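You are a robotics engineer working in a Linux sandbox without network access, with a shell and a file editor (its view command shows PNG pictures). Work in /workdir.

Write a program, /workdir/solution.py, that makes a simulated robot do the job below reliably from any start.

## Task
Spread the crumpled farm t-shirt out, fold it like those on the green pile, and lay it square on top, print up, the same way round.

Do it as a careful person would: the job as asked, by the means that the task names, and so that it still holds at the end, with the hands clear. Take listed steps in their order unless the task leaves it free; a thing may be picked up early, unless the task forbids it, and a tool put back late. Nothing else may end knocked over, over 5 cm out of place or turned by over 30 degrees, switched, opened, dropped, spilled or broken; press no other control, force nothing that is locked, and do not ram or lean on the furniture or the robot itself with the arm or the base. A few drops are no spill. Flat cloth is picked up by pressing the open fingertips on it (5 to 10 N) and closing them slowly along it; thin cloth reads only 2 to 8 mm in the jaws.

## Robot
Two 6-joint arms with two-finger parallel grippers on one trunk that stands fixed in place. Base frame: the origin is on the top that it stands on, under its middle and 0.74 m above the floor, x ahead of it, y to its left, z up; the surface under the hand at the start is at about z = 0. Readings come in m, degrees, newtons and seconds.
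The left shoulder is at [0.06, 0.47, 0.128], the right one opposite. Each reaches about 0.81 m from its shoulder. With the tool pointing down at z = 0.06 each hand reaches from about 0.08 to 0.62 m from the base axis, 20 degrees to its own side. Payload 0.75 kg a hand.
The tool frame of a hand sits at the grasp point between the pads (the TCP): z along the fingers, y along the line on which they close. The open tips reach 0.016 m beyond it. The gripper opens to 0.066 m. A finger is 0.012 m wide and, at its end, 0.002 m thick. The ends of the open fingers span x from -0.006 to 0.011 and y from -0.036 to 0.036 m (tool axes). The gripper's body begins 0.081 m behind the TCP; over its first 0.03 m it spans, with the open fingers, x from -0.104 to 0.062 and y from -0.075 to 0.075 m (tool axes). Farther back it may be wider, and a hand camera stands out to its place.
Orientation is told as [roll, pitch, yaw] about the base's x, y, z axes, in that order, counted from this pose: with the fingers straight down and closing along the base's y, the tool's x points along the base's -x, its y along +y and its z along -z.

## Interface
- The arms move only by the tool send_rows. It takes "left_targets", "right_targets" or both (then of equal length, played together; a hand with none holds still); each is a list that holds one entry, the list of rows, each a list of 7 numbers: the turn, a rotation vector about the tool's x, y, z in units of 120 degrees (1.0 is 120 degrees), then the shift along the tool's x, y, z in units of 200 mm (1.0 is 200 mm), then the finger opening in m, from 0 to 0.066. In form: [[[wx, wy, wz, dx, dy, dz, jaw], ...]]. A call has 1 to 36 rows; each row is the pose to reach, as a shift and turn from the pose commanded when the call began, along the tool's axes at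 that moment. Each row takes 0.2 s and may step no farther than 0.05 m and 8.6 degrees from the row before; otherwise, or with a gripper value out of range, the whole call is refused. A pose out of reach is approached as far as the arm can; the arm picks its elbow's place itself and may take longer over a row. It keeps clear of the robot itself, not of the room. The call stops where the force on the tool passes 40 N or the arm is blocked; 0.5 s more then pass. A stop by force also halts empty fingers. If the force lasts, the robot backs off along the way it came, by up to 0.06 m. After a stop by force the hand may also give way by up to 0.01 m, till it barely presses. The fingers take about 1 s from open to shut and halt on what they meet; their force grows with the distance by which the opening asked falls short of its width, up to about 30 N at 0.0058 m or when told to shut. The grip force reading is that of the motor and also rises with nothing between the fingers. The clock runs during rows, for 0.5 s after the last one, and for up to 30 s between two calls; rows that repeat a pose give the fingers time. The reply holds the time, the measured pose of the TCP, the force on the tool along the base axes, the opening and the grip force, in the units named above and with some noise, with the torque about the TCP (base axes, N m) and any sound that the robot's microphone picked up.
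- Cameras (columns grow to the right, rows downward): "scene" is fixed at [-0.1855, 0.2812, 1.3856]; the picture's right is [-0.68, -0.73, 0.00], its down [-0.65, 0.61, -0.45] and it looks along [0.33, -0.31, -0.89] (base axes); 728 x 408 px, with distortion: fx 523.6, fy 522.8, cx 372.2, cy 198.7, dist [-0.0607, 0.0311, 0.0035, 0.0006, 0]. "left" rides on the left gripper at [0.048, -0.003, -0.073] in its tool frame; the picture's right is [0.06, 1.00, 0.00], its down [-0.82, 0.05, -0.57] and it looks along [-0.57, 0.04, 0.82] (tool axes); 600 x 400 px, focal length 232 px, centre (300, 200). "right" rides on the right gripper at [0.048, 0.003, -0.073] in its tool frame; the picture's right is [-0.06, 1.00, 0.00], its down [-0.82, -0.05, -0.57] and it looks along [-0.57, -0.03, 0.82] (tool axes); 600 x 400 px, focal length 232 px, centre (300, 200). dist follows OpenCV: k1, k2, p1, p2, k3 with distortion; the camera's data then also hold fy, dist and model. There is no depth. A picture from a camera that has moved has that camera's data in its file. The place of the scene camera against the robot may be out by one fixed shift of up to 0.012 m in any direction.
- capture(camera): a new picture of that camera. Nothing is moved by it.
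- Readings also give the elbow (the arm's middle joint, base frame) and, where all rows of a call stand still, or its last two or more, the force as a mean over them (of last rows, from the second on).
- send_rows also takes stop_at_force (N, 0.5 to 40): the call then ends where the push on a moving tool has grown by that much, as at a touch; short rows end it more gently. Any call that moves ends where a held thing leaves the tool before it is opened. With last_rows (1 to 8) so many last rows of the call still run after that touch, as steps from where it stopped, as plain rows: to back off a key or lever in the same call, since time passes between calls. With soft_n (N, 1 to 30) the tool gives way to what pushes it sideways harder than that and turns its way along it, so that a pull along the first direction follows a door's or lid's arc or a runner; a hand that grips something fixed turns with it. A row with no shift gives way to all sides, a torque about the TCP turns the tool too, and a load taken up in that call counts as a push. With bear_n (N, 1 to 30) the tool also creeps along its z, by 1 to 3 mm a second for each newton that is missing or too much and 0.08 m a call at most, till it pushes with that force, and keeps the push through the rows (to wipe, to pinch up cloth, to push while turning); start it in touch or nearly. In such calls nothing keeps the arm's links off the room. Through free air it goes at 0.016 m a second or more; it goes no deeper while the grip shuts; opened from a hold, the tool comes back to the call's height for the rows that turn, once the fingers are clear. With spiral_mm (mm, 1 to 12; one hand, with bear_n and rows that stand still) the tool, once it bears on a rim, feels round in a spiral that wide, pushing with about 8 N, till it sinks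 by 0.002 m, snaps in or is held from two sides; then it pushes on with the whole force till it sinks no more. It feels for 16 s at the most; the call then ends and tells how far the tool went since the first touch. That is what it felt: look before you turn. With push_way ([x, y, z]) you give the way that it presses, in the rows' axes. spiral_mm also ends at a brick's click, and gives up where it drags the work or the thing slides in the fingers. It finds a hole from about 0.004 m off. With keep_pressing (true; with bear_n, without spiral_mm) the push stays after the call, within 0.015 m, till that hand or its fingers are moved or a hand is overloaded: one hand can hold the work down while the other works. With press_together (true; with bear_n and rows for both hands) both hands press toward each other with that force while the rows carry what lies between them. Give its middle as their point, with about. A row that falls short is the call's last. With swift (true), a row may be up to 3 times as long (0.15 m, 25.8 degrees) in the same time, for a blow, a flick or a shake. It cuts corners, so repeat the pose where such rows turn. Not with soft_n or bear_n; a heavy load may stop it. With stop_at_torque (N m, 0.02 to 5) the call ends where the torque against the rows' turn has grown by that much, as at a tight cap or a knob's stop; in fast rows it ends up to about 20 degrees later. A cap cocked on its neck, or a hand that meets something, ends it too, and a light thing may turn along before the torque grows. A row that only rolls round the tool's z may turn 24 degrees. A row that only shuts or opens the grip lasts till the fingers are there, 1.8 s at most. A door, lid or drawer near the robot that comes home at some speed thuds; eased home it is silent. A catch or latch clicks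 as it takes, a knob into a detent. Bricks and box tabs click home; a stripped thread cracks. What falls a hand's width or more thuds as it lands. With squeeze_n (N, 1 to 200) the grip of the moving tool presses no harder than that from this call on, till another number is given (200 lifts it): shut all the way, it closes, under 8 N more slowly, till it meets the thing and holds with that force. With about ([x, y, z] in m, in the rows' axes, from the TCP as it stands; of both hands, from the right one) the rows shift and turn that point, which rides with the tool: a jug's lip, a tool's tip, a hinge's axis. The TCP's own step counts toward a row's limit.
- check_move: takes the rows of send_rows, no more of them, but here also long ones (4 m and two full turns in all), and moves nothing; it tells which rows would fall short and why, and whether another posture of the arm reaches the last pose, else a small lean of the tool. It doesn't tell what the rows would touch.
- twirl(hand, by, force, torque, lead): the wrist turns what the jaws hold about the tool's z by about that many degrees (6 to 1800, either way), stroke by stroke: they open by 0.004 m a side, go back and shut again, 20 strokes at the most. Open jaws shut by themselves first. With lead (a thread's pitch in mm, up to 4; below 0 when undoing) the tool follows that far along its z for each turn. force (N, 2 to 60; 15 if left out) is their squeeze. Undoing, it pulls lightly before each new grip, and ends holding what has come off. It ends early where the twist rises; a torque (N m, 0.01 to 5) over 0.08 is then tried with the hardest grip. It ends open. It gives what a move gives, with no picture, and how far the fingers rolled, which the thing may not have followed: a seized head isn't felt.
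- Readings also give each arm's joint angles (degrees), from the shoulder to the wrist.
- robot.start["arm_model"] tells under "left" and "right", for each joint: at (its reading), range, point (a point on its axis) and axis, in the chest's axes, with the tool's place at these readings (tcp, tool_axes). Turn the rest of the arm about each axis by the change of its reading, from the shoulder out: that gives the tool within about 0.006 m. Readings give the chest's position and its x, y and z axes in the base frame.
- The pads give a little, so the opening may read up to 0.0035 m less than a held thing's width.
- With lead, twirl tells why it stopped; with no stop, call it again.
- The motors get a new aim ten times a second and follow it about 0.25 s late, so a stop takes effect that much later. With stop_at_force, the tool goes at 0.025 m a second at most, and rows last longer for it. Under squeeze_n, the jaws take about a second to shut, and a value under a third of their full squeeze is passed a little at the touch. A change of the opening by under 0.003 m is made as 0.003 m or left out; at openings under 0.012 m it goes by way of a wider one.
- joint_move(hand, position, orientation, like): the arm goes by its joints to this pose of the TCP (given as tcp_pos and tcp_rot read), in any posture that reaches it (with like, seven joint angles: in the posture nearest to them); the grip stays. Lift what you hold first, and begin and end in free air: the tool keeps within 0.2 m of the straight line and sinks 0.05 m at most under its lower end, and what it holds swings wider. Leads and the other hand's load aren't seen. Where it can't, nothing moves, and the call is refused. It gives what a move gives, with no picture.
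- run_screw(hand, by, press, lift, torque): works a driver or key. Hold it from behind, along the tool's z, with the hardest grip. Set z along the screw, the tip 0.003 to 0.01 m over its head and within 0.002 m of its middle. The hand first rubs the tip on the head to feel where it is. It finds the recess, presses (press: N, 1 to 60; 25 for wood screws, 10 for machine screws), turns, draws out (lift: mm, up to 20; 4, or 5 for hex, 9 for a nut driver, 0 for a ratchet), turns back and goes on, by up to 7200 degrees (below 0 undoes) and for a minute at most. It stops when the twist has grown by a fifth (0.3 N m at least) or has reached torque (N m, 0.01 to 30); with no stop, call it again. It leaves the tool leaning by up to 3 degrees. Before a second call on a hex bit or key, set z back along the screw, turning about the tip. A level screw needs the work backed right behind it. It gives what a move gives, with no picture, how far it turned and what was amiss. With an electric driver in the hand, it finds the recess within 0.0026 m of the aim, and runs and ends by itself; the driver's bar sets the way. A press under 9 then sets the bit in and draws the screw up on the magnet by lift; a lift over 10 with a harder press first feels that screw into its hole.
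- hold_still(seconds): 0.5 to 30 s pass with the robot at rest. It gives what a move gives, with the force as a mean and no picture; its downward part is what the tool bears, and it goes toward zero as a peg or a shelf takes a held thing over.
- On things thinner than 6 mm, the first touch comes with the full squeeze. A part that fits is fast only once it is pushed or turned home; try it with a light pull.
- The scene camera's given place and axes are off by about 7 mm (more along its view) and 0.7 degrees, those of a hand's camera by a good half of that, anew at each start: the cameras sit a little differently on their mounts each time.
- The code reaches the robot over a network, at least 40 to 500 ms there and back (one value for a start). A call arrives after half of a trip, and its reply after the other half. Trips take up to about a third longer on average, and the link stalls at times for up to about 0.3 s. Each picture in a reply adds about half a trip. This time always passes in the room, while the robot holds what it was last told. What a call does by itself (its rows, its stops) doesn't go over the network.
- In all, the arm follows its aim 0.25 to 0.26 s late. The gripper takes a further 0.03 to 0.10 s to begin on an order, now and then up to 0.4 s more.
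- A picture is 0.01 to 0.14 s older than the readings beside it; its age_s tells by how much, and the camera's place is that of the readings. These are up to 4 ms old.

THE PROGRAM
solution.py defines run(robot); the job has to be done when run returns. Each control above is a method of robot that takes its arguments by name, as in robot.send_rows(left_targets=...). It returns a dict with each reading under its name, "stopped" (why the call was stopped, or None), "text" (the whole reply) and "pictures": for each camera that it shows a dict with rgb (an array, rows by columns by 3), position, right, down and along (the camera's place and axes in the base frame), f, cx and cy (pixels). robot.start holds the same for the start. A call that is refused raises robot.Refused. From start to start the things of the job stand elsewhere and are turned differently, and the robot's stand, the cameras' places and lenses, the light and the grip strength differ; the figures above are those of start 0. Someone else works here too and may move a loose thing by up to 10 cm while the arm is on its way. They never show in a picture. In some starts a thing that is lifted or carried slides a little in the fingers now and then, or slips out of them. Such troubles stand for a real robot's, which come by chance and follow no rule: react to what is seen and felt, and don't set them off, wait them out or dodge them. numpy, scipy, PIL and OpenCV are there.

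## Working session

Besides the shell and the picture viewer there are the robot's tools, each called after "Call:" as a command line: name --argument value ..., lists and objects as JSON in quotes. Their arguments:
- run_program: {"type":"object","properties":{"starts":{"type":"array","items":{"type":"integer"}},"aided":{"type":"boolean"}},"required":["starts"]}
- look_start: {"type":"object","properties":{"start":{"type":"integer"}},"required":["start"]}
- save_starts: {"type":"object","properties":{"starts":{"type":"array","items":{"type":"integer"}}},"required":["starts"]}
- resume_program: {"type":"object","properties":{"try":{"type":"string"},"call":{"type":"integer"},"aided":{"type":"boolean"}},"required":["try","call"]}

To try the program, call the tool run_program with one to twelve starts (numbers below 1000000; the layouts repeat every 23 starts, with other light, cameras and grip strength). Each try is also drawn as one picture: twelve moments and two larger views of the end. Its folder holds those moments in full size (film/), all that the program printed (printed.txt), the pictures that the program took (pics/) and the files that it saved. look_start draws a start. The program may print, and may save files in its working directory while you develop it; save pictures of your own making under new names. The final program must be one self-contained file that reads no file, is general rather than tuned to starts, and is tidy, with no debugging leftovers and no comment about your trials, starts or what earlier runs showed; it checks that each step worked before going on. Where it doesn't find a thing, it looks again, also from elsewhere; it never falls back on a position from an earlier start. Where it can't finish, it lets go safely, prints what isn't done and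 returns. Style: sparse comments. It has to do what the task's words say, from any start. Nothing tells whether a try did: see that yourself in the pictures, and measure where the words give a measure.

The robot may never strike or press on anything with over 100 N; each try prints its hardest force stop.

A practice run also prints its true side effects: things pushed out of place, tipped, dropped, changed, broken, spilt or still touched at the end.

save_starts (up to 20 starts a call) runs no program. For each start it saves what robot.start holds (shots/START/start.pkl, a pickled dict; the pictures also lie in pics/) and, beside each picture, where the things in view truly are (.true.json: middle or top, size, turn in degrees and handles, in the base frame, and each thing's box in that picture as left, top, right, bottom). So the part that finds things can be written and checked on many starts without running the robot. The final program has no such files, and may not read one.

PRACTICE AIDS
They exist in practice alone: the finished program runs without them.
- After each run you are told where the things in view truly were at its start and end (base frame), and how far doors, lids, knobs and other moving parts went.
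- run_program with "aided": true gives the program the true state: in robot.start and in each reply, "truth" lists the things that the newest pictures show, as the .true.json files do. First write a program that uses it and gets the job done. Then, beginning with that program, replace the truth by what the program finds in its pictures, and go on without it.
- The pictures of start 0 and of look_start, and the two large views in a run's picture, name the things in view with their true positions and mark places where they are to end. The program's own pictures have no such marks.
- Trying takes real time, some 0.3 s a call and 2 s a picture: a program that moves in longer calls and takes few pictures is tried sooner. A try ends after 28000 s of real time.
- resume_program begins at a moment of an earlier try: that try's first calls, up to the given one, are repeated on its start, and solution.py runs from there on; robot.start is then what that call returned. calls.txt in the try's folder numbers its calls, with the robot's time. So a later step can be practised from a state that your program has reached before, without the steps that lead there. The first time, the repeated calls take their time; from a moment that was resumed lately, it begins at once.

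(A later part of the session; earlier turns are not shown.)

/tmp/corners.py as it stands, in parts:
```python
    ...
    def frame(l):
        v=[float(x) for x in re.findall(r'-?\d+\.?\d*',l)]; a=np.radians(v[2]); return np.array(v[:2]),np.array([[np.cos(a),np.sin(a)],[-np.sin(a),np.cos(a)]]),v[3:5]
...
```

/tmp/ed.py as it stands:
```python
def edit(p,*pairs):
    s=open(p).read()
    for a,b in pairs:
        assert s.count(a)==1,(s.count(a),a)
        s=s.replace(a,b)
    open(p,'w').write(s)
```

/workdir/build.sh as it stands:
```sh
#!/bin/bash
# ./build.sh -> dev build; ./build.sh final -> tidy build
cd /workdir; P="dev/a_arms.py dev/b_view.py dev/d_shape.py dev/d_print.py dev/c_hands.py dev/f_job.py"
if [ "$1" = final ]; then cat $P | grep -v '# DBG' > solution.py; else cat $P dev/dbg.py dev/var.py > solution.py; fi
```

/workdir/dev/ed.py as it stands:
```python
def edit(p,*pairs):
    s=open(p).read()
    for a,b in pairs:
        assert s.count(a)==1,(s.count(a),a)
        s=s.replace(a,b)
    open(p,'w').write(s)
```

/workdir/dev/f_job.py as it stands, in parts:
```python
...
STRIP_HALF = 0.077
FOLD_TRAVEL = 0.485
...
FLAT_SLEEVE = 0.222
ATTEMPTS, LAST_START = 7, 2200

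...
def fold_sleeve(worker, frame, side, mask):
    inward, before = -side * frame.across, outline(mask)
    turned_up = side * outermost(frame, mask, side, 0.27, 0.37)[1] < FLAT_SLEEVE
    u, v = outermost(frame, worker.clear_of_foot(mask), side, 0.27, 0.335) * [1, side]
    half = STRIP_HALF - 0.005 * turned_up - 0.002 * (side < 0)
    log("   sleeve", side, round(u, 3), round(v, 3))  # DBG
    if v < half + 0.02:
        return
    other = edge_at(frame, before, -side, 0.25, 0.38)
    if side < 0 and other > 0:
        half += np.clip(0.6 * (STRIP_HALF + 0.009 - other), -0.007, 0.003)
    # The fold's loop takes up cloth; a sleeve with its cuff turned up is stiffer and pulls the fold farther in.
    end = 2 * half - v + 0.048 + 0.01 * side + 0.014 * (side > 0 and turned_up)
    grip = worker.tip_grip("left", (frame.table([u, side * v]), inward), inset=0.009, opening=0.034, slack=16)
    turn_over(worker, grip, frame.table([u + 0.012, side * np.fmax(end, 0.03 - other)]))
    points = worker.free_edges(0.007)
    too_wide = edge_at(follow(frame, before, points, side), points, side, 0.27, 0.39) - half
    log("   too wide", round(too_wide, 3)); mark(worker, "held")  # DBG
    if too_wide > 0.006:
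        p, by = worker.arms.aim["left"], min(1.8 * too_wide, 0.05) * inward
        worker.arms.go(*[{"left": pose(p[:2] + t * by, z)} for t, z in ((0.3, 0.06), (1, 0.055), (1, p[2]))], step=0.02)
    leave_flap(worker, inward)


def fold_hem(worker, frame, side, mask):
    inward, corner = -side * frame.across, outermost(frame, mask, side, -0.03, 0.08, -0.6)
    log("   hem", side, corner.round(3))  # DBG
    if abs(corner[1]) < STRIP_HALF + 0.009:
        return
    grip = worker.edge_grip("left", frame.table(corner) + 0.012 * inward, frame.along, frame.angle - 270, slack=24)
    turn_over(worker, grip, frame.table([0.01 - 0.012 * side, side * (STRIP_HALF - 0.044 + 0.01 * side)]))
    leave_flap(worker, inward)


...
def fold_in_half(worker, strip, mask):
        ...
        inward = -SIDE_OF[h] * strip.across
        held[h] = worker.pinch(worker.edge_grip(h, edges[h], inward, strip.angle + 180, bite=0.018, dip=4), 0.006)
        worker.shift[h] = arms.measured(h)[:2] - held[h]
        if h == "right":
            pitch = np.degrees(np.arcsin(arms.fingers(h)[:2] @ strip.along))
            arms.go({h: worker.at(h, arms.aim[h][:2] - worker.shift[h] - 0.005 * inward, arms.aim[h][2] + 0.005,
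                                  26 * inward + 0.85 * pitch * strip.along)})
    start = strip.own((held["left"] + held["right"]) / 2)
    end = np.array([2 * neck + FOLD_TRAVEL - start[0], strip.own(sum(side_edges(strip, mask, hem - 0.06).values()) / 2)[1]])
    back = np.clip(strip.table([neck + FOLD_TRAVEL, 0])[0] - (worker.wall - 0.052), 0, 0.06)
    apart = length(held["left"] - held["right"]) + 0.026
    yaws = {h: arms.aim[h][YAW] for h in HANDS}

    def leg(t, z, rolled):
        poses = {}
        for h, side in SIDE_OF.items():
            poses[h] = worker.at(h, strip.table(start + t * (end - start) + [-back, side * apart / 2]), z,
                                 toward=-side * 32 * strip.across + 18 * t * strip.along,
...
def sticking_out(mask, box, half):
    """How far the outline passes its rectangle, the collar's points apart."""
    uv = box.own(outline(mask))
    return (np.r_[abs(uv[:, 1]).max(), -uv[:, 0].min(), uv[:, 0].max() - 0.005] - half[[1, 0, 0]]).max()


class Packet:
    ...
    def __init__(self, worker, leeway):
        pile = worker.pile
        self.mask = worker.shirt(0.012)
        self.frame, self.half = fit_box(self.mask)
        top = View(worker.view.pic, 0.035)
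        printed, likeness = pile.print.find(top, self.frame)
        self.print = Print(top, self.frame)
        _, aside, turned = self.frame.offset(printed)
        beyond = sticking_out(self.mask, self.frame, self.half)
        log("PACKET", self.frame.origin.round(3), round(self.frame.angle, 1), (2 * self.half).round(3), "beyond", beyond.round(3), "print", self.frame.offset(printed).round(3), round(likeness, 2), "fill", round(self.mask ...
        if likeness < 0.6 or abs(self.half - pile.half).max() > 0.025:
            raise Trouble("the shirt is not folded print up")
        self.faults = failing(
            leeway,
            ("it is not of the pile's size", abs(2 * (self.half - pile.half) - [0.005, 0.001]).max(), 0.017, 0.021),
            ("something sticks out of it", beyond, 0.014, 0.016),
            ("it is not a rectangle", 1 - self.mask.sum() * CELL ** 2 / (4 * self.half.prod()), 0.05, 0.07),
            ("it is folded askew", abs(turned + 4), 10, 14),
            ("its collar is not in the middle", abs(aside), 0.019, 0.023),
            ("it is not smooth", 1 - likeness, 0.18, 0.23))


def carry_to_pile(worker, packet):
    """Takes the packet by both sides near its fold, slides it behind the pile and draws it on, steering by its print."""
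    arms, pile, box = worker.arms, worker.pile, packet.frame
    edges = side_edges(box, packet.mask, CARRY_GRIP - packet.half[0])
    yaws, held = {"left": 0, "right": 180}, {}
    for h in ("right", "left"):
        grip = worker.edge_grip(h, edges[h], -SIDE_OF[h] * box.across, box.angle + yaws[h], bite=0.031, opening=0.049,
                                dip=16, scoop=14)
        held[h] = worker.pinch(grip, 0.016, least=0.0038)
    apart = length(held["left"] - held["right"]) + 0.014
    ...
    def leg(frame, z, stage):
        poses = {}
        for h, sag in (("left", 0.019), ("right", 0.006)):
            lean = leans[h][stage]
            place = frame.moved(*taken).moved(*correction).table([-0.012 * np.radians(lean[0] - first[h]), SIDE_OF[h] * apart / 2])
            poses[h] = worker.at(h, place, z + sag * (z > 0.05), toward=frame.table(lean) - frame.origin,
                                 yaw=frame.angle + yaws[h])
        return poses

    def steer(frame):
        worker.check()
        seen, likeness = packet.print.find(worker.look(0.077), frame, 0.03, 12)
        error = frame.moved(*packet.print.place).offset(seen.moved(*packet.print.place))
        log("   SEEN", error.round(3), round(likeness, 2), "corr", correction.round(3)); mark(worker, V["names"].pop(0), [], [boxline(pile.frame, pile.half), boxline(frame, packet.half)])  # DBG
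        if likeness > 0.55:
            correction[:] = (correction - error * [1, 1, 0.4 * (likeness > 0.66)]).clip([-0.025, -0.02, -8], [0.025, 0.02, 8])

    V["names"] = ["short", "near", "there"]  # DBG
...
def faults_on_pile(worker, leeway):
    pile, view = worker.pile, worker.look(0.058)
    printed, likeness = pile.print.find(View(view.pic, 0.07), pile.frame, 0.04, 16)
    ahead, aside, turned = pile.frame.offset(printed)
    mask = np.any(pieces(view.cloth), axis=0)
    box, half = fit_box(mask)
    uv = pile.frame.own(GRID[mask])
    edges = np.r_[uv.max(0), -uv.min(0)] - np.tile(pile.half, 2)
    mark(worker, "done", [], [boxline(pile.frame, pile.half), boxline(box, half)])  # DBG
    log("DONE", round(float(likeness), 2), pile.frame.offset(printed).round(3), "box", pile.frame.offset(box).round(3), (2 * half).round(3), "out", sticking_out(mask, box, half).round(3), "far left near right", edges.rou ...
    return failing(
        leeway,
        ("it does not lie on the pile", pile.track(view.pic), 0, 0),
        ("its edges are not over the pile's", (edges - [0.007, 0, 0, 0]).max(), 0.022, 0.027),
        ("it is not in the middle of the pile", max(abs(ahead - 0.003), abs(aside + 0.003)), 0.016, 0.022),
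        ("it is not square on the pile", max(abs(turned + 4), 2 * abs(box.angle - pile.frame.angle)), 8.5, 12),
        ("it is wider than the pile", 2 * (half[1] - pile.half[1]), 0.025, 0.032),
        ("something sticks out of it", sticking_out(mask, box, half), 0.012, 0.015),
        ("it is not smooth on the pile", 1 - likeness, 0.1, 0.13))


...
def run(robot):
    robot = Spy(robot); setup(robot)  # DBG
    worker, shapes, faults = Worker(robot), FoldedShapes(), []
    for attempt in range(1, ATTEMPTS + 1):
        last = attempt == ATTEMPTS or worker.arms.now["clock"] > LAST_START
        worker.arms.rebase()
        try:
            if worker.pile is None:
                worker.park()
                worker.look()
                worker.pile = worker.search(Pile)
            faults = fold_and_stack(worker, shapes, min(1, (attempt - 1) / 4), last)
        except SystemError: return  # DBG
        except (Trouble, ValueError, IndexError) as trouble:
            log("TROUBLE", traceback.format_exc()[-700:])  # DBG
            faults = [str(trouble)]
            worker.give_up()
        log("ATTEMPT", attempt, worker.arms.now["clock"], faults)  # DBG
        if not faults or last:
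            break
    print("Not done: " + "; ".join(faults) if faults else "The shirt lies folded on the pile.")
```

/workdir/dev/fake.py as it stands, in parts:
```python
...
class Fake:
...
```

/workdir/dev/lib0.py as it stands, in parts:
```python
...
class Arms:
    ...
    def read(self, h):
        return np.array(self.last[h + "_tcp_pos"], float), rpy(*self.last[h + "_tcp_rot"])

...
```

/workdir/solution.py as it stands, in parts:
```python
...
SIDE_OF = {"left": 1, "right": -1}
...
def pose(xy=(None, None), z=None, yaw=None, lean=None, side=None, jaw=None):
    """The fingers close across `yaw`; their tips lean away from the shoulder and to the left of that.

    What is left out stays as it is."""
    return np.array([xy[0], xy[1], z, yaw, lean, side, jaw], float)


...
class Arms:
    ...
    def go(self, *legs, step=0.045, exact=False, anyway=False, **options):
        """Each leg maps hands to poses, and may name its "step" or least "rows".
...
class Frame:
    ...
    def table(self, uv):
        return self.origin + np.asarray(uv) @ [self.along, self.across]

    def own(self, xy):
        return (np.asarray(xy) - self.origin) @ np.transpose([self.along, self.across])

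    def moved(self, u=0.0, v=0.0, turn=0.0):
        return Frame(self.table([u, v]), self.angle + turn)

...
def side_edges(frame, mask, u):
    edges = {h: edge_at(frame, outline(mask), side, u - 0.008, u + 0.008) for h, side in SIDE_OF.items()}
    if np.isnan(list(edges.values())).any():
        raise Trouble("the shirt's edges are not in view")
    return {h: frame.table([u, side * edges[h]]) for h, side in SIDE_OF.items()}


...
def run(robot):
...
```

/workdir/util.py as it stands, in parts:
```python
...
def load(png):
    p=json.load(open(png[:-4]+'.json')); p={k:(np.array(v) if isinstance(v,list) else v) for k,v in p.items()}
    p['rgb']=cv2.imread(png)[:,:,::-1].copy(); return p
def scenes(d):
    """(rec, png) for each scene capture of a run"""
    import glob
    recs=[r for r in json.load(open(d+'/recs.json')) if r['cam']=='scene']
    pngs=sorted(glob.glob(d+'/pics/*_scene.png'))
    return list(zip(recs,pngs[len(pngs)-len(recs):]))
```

View /tmp/a.jpg

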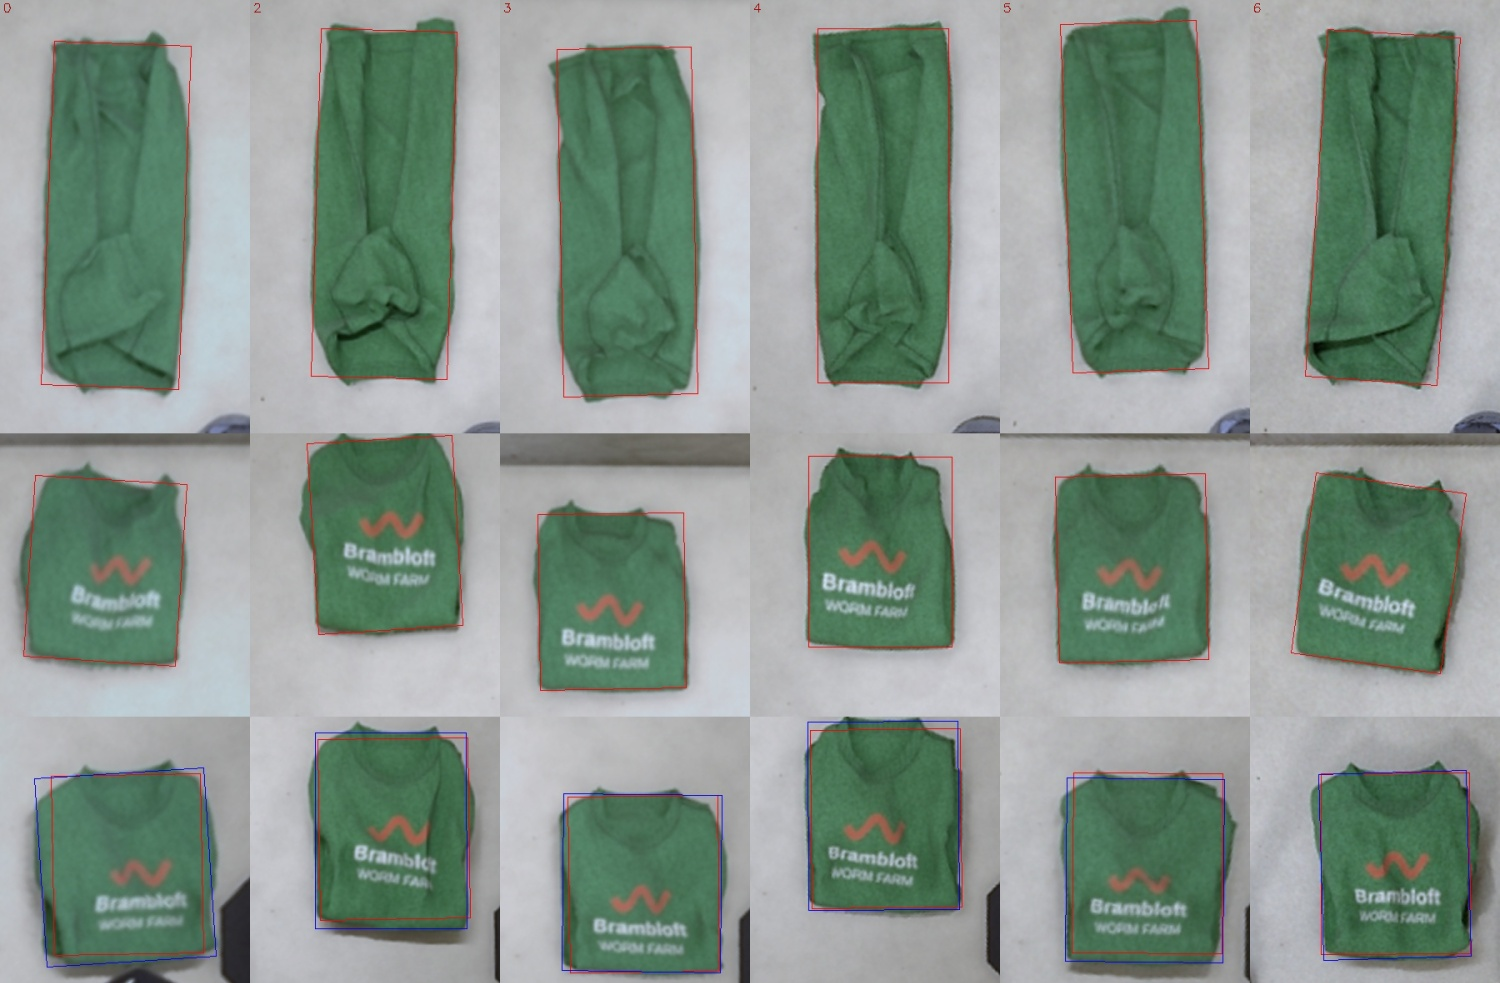

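View /tmp/b.jpg

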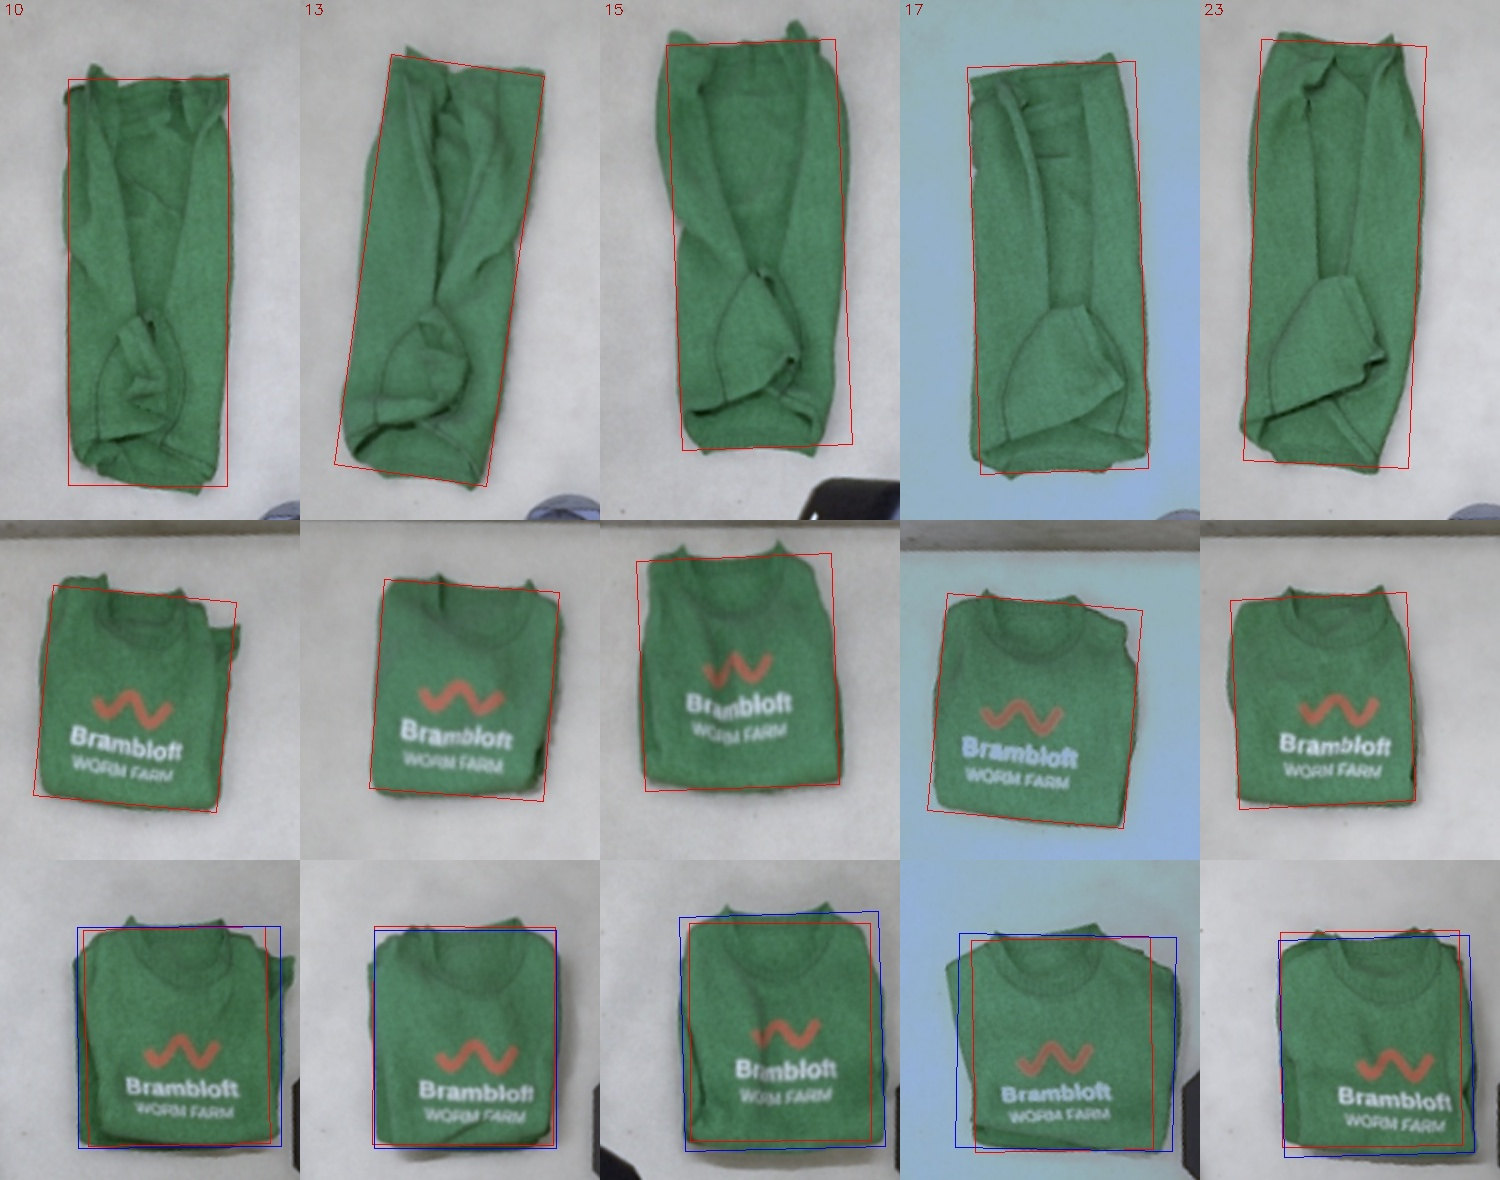

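```bash
cd /workdir; cp dev/f_job.py dev/old/f_job_023.py; python - <<'E'
import sys; sys.path.insert(0,'dev')
from ed import edit
edit('dev/f_job.py',
("half = STRIP_HALF - 0.005 * turned_up - 0.002 * (side < 0)","half = STRIP_HALF + 0.002 * side - 0.005 * turned_up"),
("side * (STRIP_HALF - 0.044 + 0.01 * side)","side * (STRIP_HALF - 0.048 + 0.007 * side)"),
("ATTEMPTS, LAST_START = 7, 2200","ATTEMPTS, LAST_START = 7, 1900"),
("(edges - [0.007, 0, 0, 0]).max(), 0.022, 0.027)","(edges - [0.007, 0, 0, 0]).max(), 0.021, 0.025)"),
("sticking_out(mask, box, half), 0.012, 0.015)","sticking_out(mask, box, half), 0.0125, 0.0145)"),
("1 - likeness, 0.1, 0.13))","1 - likeness, 0.11, 0.13))"),
("(4 * self.half.prod()), 0.05, 0.07)","(4 * self.half.prod()), 0.055, 0.07)"),
("min(1, (attempt - 1) / 4)","min(1, (attempt - 1) / 3)"),
("except (Trouble, ValueError, IndexError) as trouble:","except (Trouble, ValueError, IndexError, cv2.error) as trouble:"),
("""        if not faults or last:
            break
""","""        if not faults or last:
            break
        print("Starting over: " + "; ".join(faults))
"""),
("""    end = np.array([2 * neck + FOLD_TRAVEL - start[0], strip.own(sum(side_edges(strip, mask, hem - 0.06).values()) / 2)[1]])
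""","""    hem_middle = strip.own(sum(side_edges(strip, mask, hem - 0.06).values()) / 2)
    end = np.array([2 * neck + FOLD_TRAVEL - start[0], hem_middle[1]])
"""),
("""            place = frame.moved(*taken).moved(*correction).table([-0.012 * np.radians(lean[0] - first[h]), SIDE_OF[h] * apart / 2])
""","""            rolled = 0.012 * np.radians(lean[0] - first[h])
            place = frame.moved(*taken).moved(*correction).table([-rolled, SIDE_OF[h] * apart / 2])
"""),
("""            correction[:] = (correction - error * [1, 1, 0.4 * (likeness > 0.66)]).clip([-0.025, -0.02, -8], [0.025, 0.02, 8])
""","""            most = np.array([0.025, 0.02, 8])
            correction[:] = (correction - error * [1, 1, 0.4 * (likeness > 0.66)]).clip(-most, most)
"""),
("""        worker.arms.go(*[{"left": pose(p[:2] + t * by, z)} for t, z in ((0.3, 0.06), (1, 0.055), (1, p[2]))], step=0.02)
""","""        legs = [{"left": pose(p[:2] + t * by, z)} for t, z in ((0.3, 0.06), (1, 0.055), (1, p[2]))]
        worker.arms.go(*legs, step=0.02)
"""),
('''    """Takes the packet by both sides near its fold, slides it behind the pile and draws it on, steering by its print."""''',
 '''    """Takes the packet by both sides near its fold, lines it up with the pile and draws it on, steered by its print."""'''),
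)
E
./build.sh final; awk 'length>120{print FILENAME": "FNR": "length}' solution.py; grep -n "V\[\|log(\|mark(\|traceback\|sys\.\|Spy\|DBG\|truth\|profile\|guide\|boxline" solution.py; python -m pyflakes solution.py 2>&1 | head; wc solution.py; cat dev/dry.py dev/fake.py; cat /tmp/t4.py
```

```text
358:    light = np.log(rgb[:, band].sum(-1) + 20)
python3.13: No module named pyflakes
 1273  7477 61043 solution.py
import sys,glob; sys.path.insert(0,'/workdir/dev'); sys.path.insert(0,'/workdir')
from fake import *
import util,time
def pics(d):
    return {r['n']:util.load(p) for r,p in util.scenes('/workdir/runs/'+d)}
def at(run,st,key,nth=0):
    L=open(f'/workdir/runs/{run}_start{st}/log.txt').read().split('\n')
    i=[k for k,l in enumerate(L) if l.startswith(key)][nth]
    return int([l for l in L[:i] if ' pic scene' in l][-1].split()[0][1:])
def setup(run,st):
    global P,f,W
    P=pics(f'{run}_start{st}')
    f=Fake(st); f.cur=P[min(P)]
    W=S.Worker(f); W.park(); W.look(); W.pile=W.search(S.Pile)
    return P,f,W
def stage(name,pic,fn):
    f.cur=pic; t=time.time(); c=f.r['clock']; print('==',name); S.log('==',name); r=None
    W.shift={h:np.zeros(2) for h in S.HANDS}
    try: r=fn()
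    except S.Trouble as e: print('TROUBLE',e); W.give_up()
    print('   cpu',round(time.time()-t,1),'robot',round(f.r['clock']-c,1)); return r
# kinematic dry run: checks row limits and clearances, replays start pictures
import sys, os, pickle, numpy as np
sys.path.insert(0,'/workdir'); os.makedirs('/tmp/t',exist_ok=True); os.chdir('/tmp/t')
import solution as S
from scipy.spatial.transform import Rotation as Rot
class Fake:
    class Refused(Exception): pass
    def __init__(s,st,pics=None):
        import json
        s.start=pickle.load(open(f'/workdir/shots/{st}/start.pkl','rb')); s.start['truth']=json.load(open(f'/workdir/shots/{st}/pics/000_scene.true.json'))['things']
        s.r=dict(s.start); s.pics=pics or []; s.cur=s.start['pictures']['scene']; s.wall=0.6+[t for t in s.start['truth'] if t['name'].startswith('folded')][0]['centre'][0]-0.153
        s.P={h:(np.array(s.r[h+'_tcp_pos']),Rot.from_euler('xyz',s.r[h+'_tcp_rot'],degrees=True).as_matrix()@S.FINGERS_DOWN) for h in S.HANDS}
    def capture(s,camera):
        if camera=='scene' and s.pics: s.cur=s.pics.pop(0)
        if camera=='scene': return {'pictures':{camera:s.cur}}
        p,R=s.P[camera]; import cv2
        pic=dict(position=p+R@[0.048,0,-0.073],right=R@[0,1.,0],down=R@[-0.82,0,-0.57],along=R@[-0.57,0,0.82],f=232.,cx=300.,cy=200.)
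        u,v=np.meshgrid(np.arange(600),np.arange(400)); d=pic['along']+((u-300)/232)[...,None]*pic['right']+((v-200)/232)[...,None]*pic['down']
        P=pic['position']+d*((0.004-pic['position'][2])/np.minimum(d[...,2],-1e-3))[...,None]; uv=S.project(s.cur,P).clip(-9,9999).astype(np.float32)
        pic['rgb']=cv2.remap(s.cur['rgb'],uv[...,0],uv[...,1],1); return {'pictures':{camera:pic}}
    def par(s,h):
        a=S.Arms.__new__(S.Arms); a.now={h+'_tcp_pos':s.P[h][0],h+'_tcp_rot':Rot.from_matrix(s.P[h][1]@S.FINGERS_DOWN).as_euler('xyz',degrees=True),h+'_grip_width':0}
        return a.measured(h)
    def hold_still(s,seconds): return s.r
    def send_rows(s,**k):
        hs=[h for h in S.HANDS if h+'_targets' in k]; n=len(k[hs[0]+'_targets'][0]); assert n<=36
        P0=dict(s.P); worst=(9,); f=3 if k.get('swift') else 1; s.r=dict(s.r)
        for i in range(n):
            for h in hs:
                row=np.array(k[h+'_targets'][0][i]); p=P0[h][0]+P0[h][1]@row[3:6]*0.2; R=P0[h][1]@Rot.from_rotvec(row[:3]*np.radians(120)).as_matrix()
                assert np.linalg.norm(p-s.P[h][0])<=0.05*f and np.degrees(Rot.from_matrix(s.P[h][1].T@R).magnitude())<=8.6*f,(i,h)
                s.P[h]=(p,R); s.r[h+'_grip_width']=max(row[6],0.005); s.r[h+'_grasp_force']=25
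            for h in hs: worst=min(worst,(round(float(S.clearance(h,s.par(h),s.wall,s.par(S.OTHER[h]))),3),h,i,s.par(h).round(2).tolist()))
        for h in hs:
            s.r[h+'_tcp_pos']=s.P[h][0].round(4).tolist(); s.r[h+'_tcp_rot']=Rot.from_matrix(s.P[h][1]@S.FINGERS_DOWN).as_euler('xyz',degrees=True).round(1).tolist()
        s.r['clock']=round(s.r['clock']+0.2*n+0.8,1)
        if worst[0]<0.006 or os.environ.get('V'): print('t',s.r['clock'],'rows',n,'tight',worst)
        s.r['stopped']=None
        return s.r
import sys; sys.path.insert(0,'/workdir/dev')
from dry import *
for run,st in (('021',9),('021',2),('021',17),('021',15)):
    P,f,W=setup(run,st)
    def tr():
        p=S.Packet(W,0); print(p.faults); None; S.carry_to_pile(W,p)
        if st!=17:
            f.cur=P[at(run,st,'DONE')]; print(S.faults_on_pile(W,0))
        print('pile press'); None
    stage(f'carry {st}',P[at(run,st,'PACKET')],tr)
```

```bash
cd /workdir; cat > /tmp/t11.py <<'E'
# dry run of the FINAL build through run(), replaying a recorded try's scene pictures
import sys,os; sys.path.insert(0,'/workdir/dev')
from fake import *
import util,time,ast,builtins
for d,st in (('023_start3',3),('023_start10',10),('021_start4',4)):
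    pics=[util.load(p) for r,p in util.scenes('/workdir/runs/'+d)]
    f=Fake(st,pics); t=time.time(); S.ATTEMPTS=2
    S.run(f); print(d,'cpu',round(time.time()-t),'robot',f.r['clock'],'pics left',len(f.pics))
src=open('/workdir/solution.py').read(); T=ast.parse(src)
import re,collections
names=collections.Counter(re.findall(r'[A-Za-z_]\w*',src))
for n in ast.walk(T):
    if isinstance(n,(ast.FunctionDef,ast.ClassDef)) and names[n.name]<2: print('unused',n.name)
for n in T.body:
    if isinstance(n,ast.Assign):
        for x in ast.walk(n.targets[0]):
            if isinstance(x,ast.Name) and names[x.id]<2: print('unused',x.id)
import symtable
def walk(t):
    for s in t.get_symbols():
        if s.is_global() and s.is_referenced() and not hasattr(S,s.get_name()) and not hasattr(builtins,s.get_name()): print('undefined',s.get_name())
        if t.get_type()=='function' and s.is_local() and s.is_assigned() and not s.is_referenced() and s.get_name()!='_' and not any(s.get_name() in [y.get_name() for y in c.get_symbols()] for c in t.get_children()): print('unused local',t.get_name(),s.get_name())
    for c in t.get_children(): walk(c)
walk(symtable.symtable(src,'s','exec'))
E
timeout 570 python /tmp/t11.py 2>&1 | grep -v "tight" | tail -30; sed -n '/^def carry_to_pile/,$p' solution.py
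```

```text
The shirt lies folded on the pile.
023_start3 cpu 11 robot 274.4 pics left 0
Starting over: its edges are not over the pile's; something sticks out of it
Not done: the shirt is not in view
023_start10 cpu 15 robot 399.6 pics left 0
Starting over: it is not smooth on the pile
Not done: the sides are not folded in
021_start4 cpu 18 robot 542.8 pics left 6
unused run
unused local go turn
unused local go part
unused local go a
unused local go b
unused local _timed at
unused local resampled even
unused local __init__ b
unused local pieces n
unused local lobes corners
unused local fit_flat middle
unused local folded_along edge
unused local fit parts
unused local _roomiest other
unused local let_go spots
unused local let_go away
unused local give_up cramped
unused local lay t
unused local steps_from_folded found
unused local spread step
unused local fold_sleeve by
unused local leave_on_pile away
def carry_to_pile(worker, packet):
    """Takes the packet by both sides near its fold, lines it up with the pile and draws it on, steered by its print."""
    arms, pile, box = worker.arms, worker.pile, packet.frame
    edges = side_edges(box, packet.mask, CARRY_GRIP - packet.half[0])
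    yaws, held = {"left": 0, "right": 180}, {}
    for h in ("right", "left"):
        grip = worker.edge_grip(h, edges[h], -SIDE_OF[h] * box.across, box.angle + yaws[h], bite=0.031, opening=0.049,
                                dip=16, scoop=14)
        held[h] = worker.pinch(grip, 0.016, least=0.0038)
    apart = length(held["left"] - held["right"]) + 0.014
    first = {h: np.degrees(np.arcsin(arms.fingers(h)[:2] @ box.along)) for h in HANDS}
    # How the fingers lean, along and across the packet: as taken, behind the pile, lifted and on the pile.
    leans = {"left": [(first["left"], -26), (5, -42), (3, -45), (-8, -40)],
             "right": [(first["right"], 24), (-5, 20), (-14, 14), (-26, 5)]}
    taken = box.own((held["left"] + held["right"]) / 2)
    correction = np.zeros(3)

    def leg(frame, z, stage):
        poses = {}
        for h, sag in (("left", 0.019), ("right", 0.006)):
            lean = leans[h][stage]
            rolled = 0.012 * np.radians(lean[0] - first[h])
            place = frame.moved(*taken).moved(*correction).table([-rolled, SIDE_OF[h] * apart / 2])
            poses[h] = worker.at(h, place, z + sag * (z > 0.05), toward=frame.table(lean) - frame.origin,
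                                 yaw=frame.angle + yaws[h])
        return poses

    def steer(frame):
        worker.check()
        seen, likeness = packet.print.find(worker.look(0.077), frame, 0.03, 12)
        error = frame.moved(*packet.print.place).offset(seen.moved(*packet.print.place))
        if likeness > 0.55:
            most = np.array([0.025, 0.02, 8])
            correction[:] = (correction - error * [1, 1, 0.4 * (likeness > 0.66)]).clip(-most, most)

    pile.track(worker.look().pic)
    goal = pile.frame.moved(0.001, 0.003, 1)
    arms.go(leg(box, 0.04, 0), leg(goal.moved(0.26, 0.04), 0.048, 1), step=0.025)
    worker.check()
    # Lengthwise, so that the folds stay shut, and so high that the trailing cloth does not pull the pile along.
    correction[1] = 0.005
    arms.go(leg(goal.moved(0.225), 0.128, 2), leg(goal.moved(0.065), 0.128, 3),
            {**leg(goal.moved(0.026), 0.08, 3), "rows": 2}, step=0.135, swift=True)
    steer(goal.moved(0.026))
    arms.go(leg(goal.moved(0.02), 0.092, 3), leg(goal.moved(0.008), 0.082, 3), step=0.015)
    steer(goal.moved(0.008))
    arms.go(leg(goal, 0.07, 3), step=0.015)
    worker.check()
    worker.attempt(leave_on_pile, goal)


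def leave_on_pile(worker, frame):
    arms = worker.arms
    room = length(arms.aim["right"][:2] - SHOULDER["right"][:2]) - 0.138
    # The outstretched left arm sags as it draws back.
    worker.let_go(HANDS, 0.036, {"left": 0.024 * frame.across + 0.004 * frame.along,
                                 "right": -np.clip(room, 0.005, 0.02) * frame.across}, {"left": 0.018})
    away = {"left": [0.06, 0.06], "right": [0.1, 0]}
    arms.go({h: pose(arms.aim[h][:2] + away[h], 0.17) for h in HANDS}, anyway=True)
    worker.park()


def faults_on_pile(worker, leeway):
    pile, view = worker.pile, worker.look(0.058)
    printed, likeness = pile.print.find(View(view.pic, 0.07), pile.frame, 0.04, 16)
    ahead, aside, turned = pile.frame.offset(printed)
    mask = np.any(pieces(view.cloth), axis=0)
    box, half = fit_box(mask)
    uv = pile.frame.own(GRID[mask])
    edges = np.r_[uv.max(0), -uv.min(0)] - np.tile(pile.half, 2)
    return failing(
        leeway,
        ("it does not lie on the pile", pile.track(view.pic), 0, 0),
        ("its edges are not over the pile's", (edges - [0.007, 0, 0, 0]).max(), 0.021, 0.025),
        ("it is not in the middle of the pile", max(abs(ahead - 0.003), abs(aside + 0.003)), 0.016, 0.022),
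        ("it is not square on the pile", max(abs(turned + 4), 2 * abs(box.angle - pile.frame.angle)), 8.5, 12),
        ("it is wider than the pile", 2 * (half[1] - pile.half[1]), 0.025, 0.032),
        ("something sticks out of it", sticking_out(mask, box, half), 0.0125, 0.0145),
        ("it is not smooth on the pile", 1 - likeness, 0.11, 0.13))


def fold_and_stack(worker, shapes, leeway, last):
    """One go at the whole job; returns what is wrong with the outcome."""
    take_off_pile(worker)
    fold_in_half(worker, *fold_sides(worker, spread(worker, shapes)))
    packet = Packet(worker, leeway)
    if packet.faults and not last:
        return packet.faults
    carry_to_pile(worker, packet)
    return packet.faults + faults_on_pile(worker, leeway)


def run(robot):
    worker, shapes, faults = Worker(robot), FoldedShapes(), []
    for attempt in range(1, ATTEMPTS + 1):
        last = attempt == ATTEMPTS or worker.arms.now["clock"] > LAST_START
        worker.arms.rebase()
        try:
            if worker.pile is None:
                worker.park()
                worker.look()
                worker.pile = worker.search(Pile)
            faults = fold_and_stack(worker, shapes, min(1, (attempt - 1) / 3), last)
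        except (Trouble, ValueError, IndexError, cv2.error) as trouble:
            faults = [str(trouble)]
            worker.give_up()
        if not faults or last:
            break
        print("Starting over: " + "; ".join(faults))
    print("Not done: " + "; ".join(faults) if faults else "The shirt lies folded on the pile.")
```

```bash
cd /workdir; cp solution.py dev/solution_024_final.py
```

```text
(no output)
```

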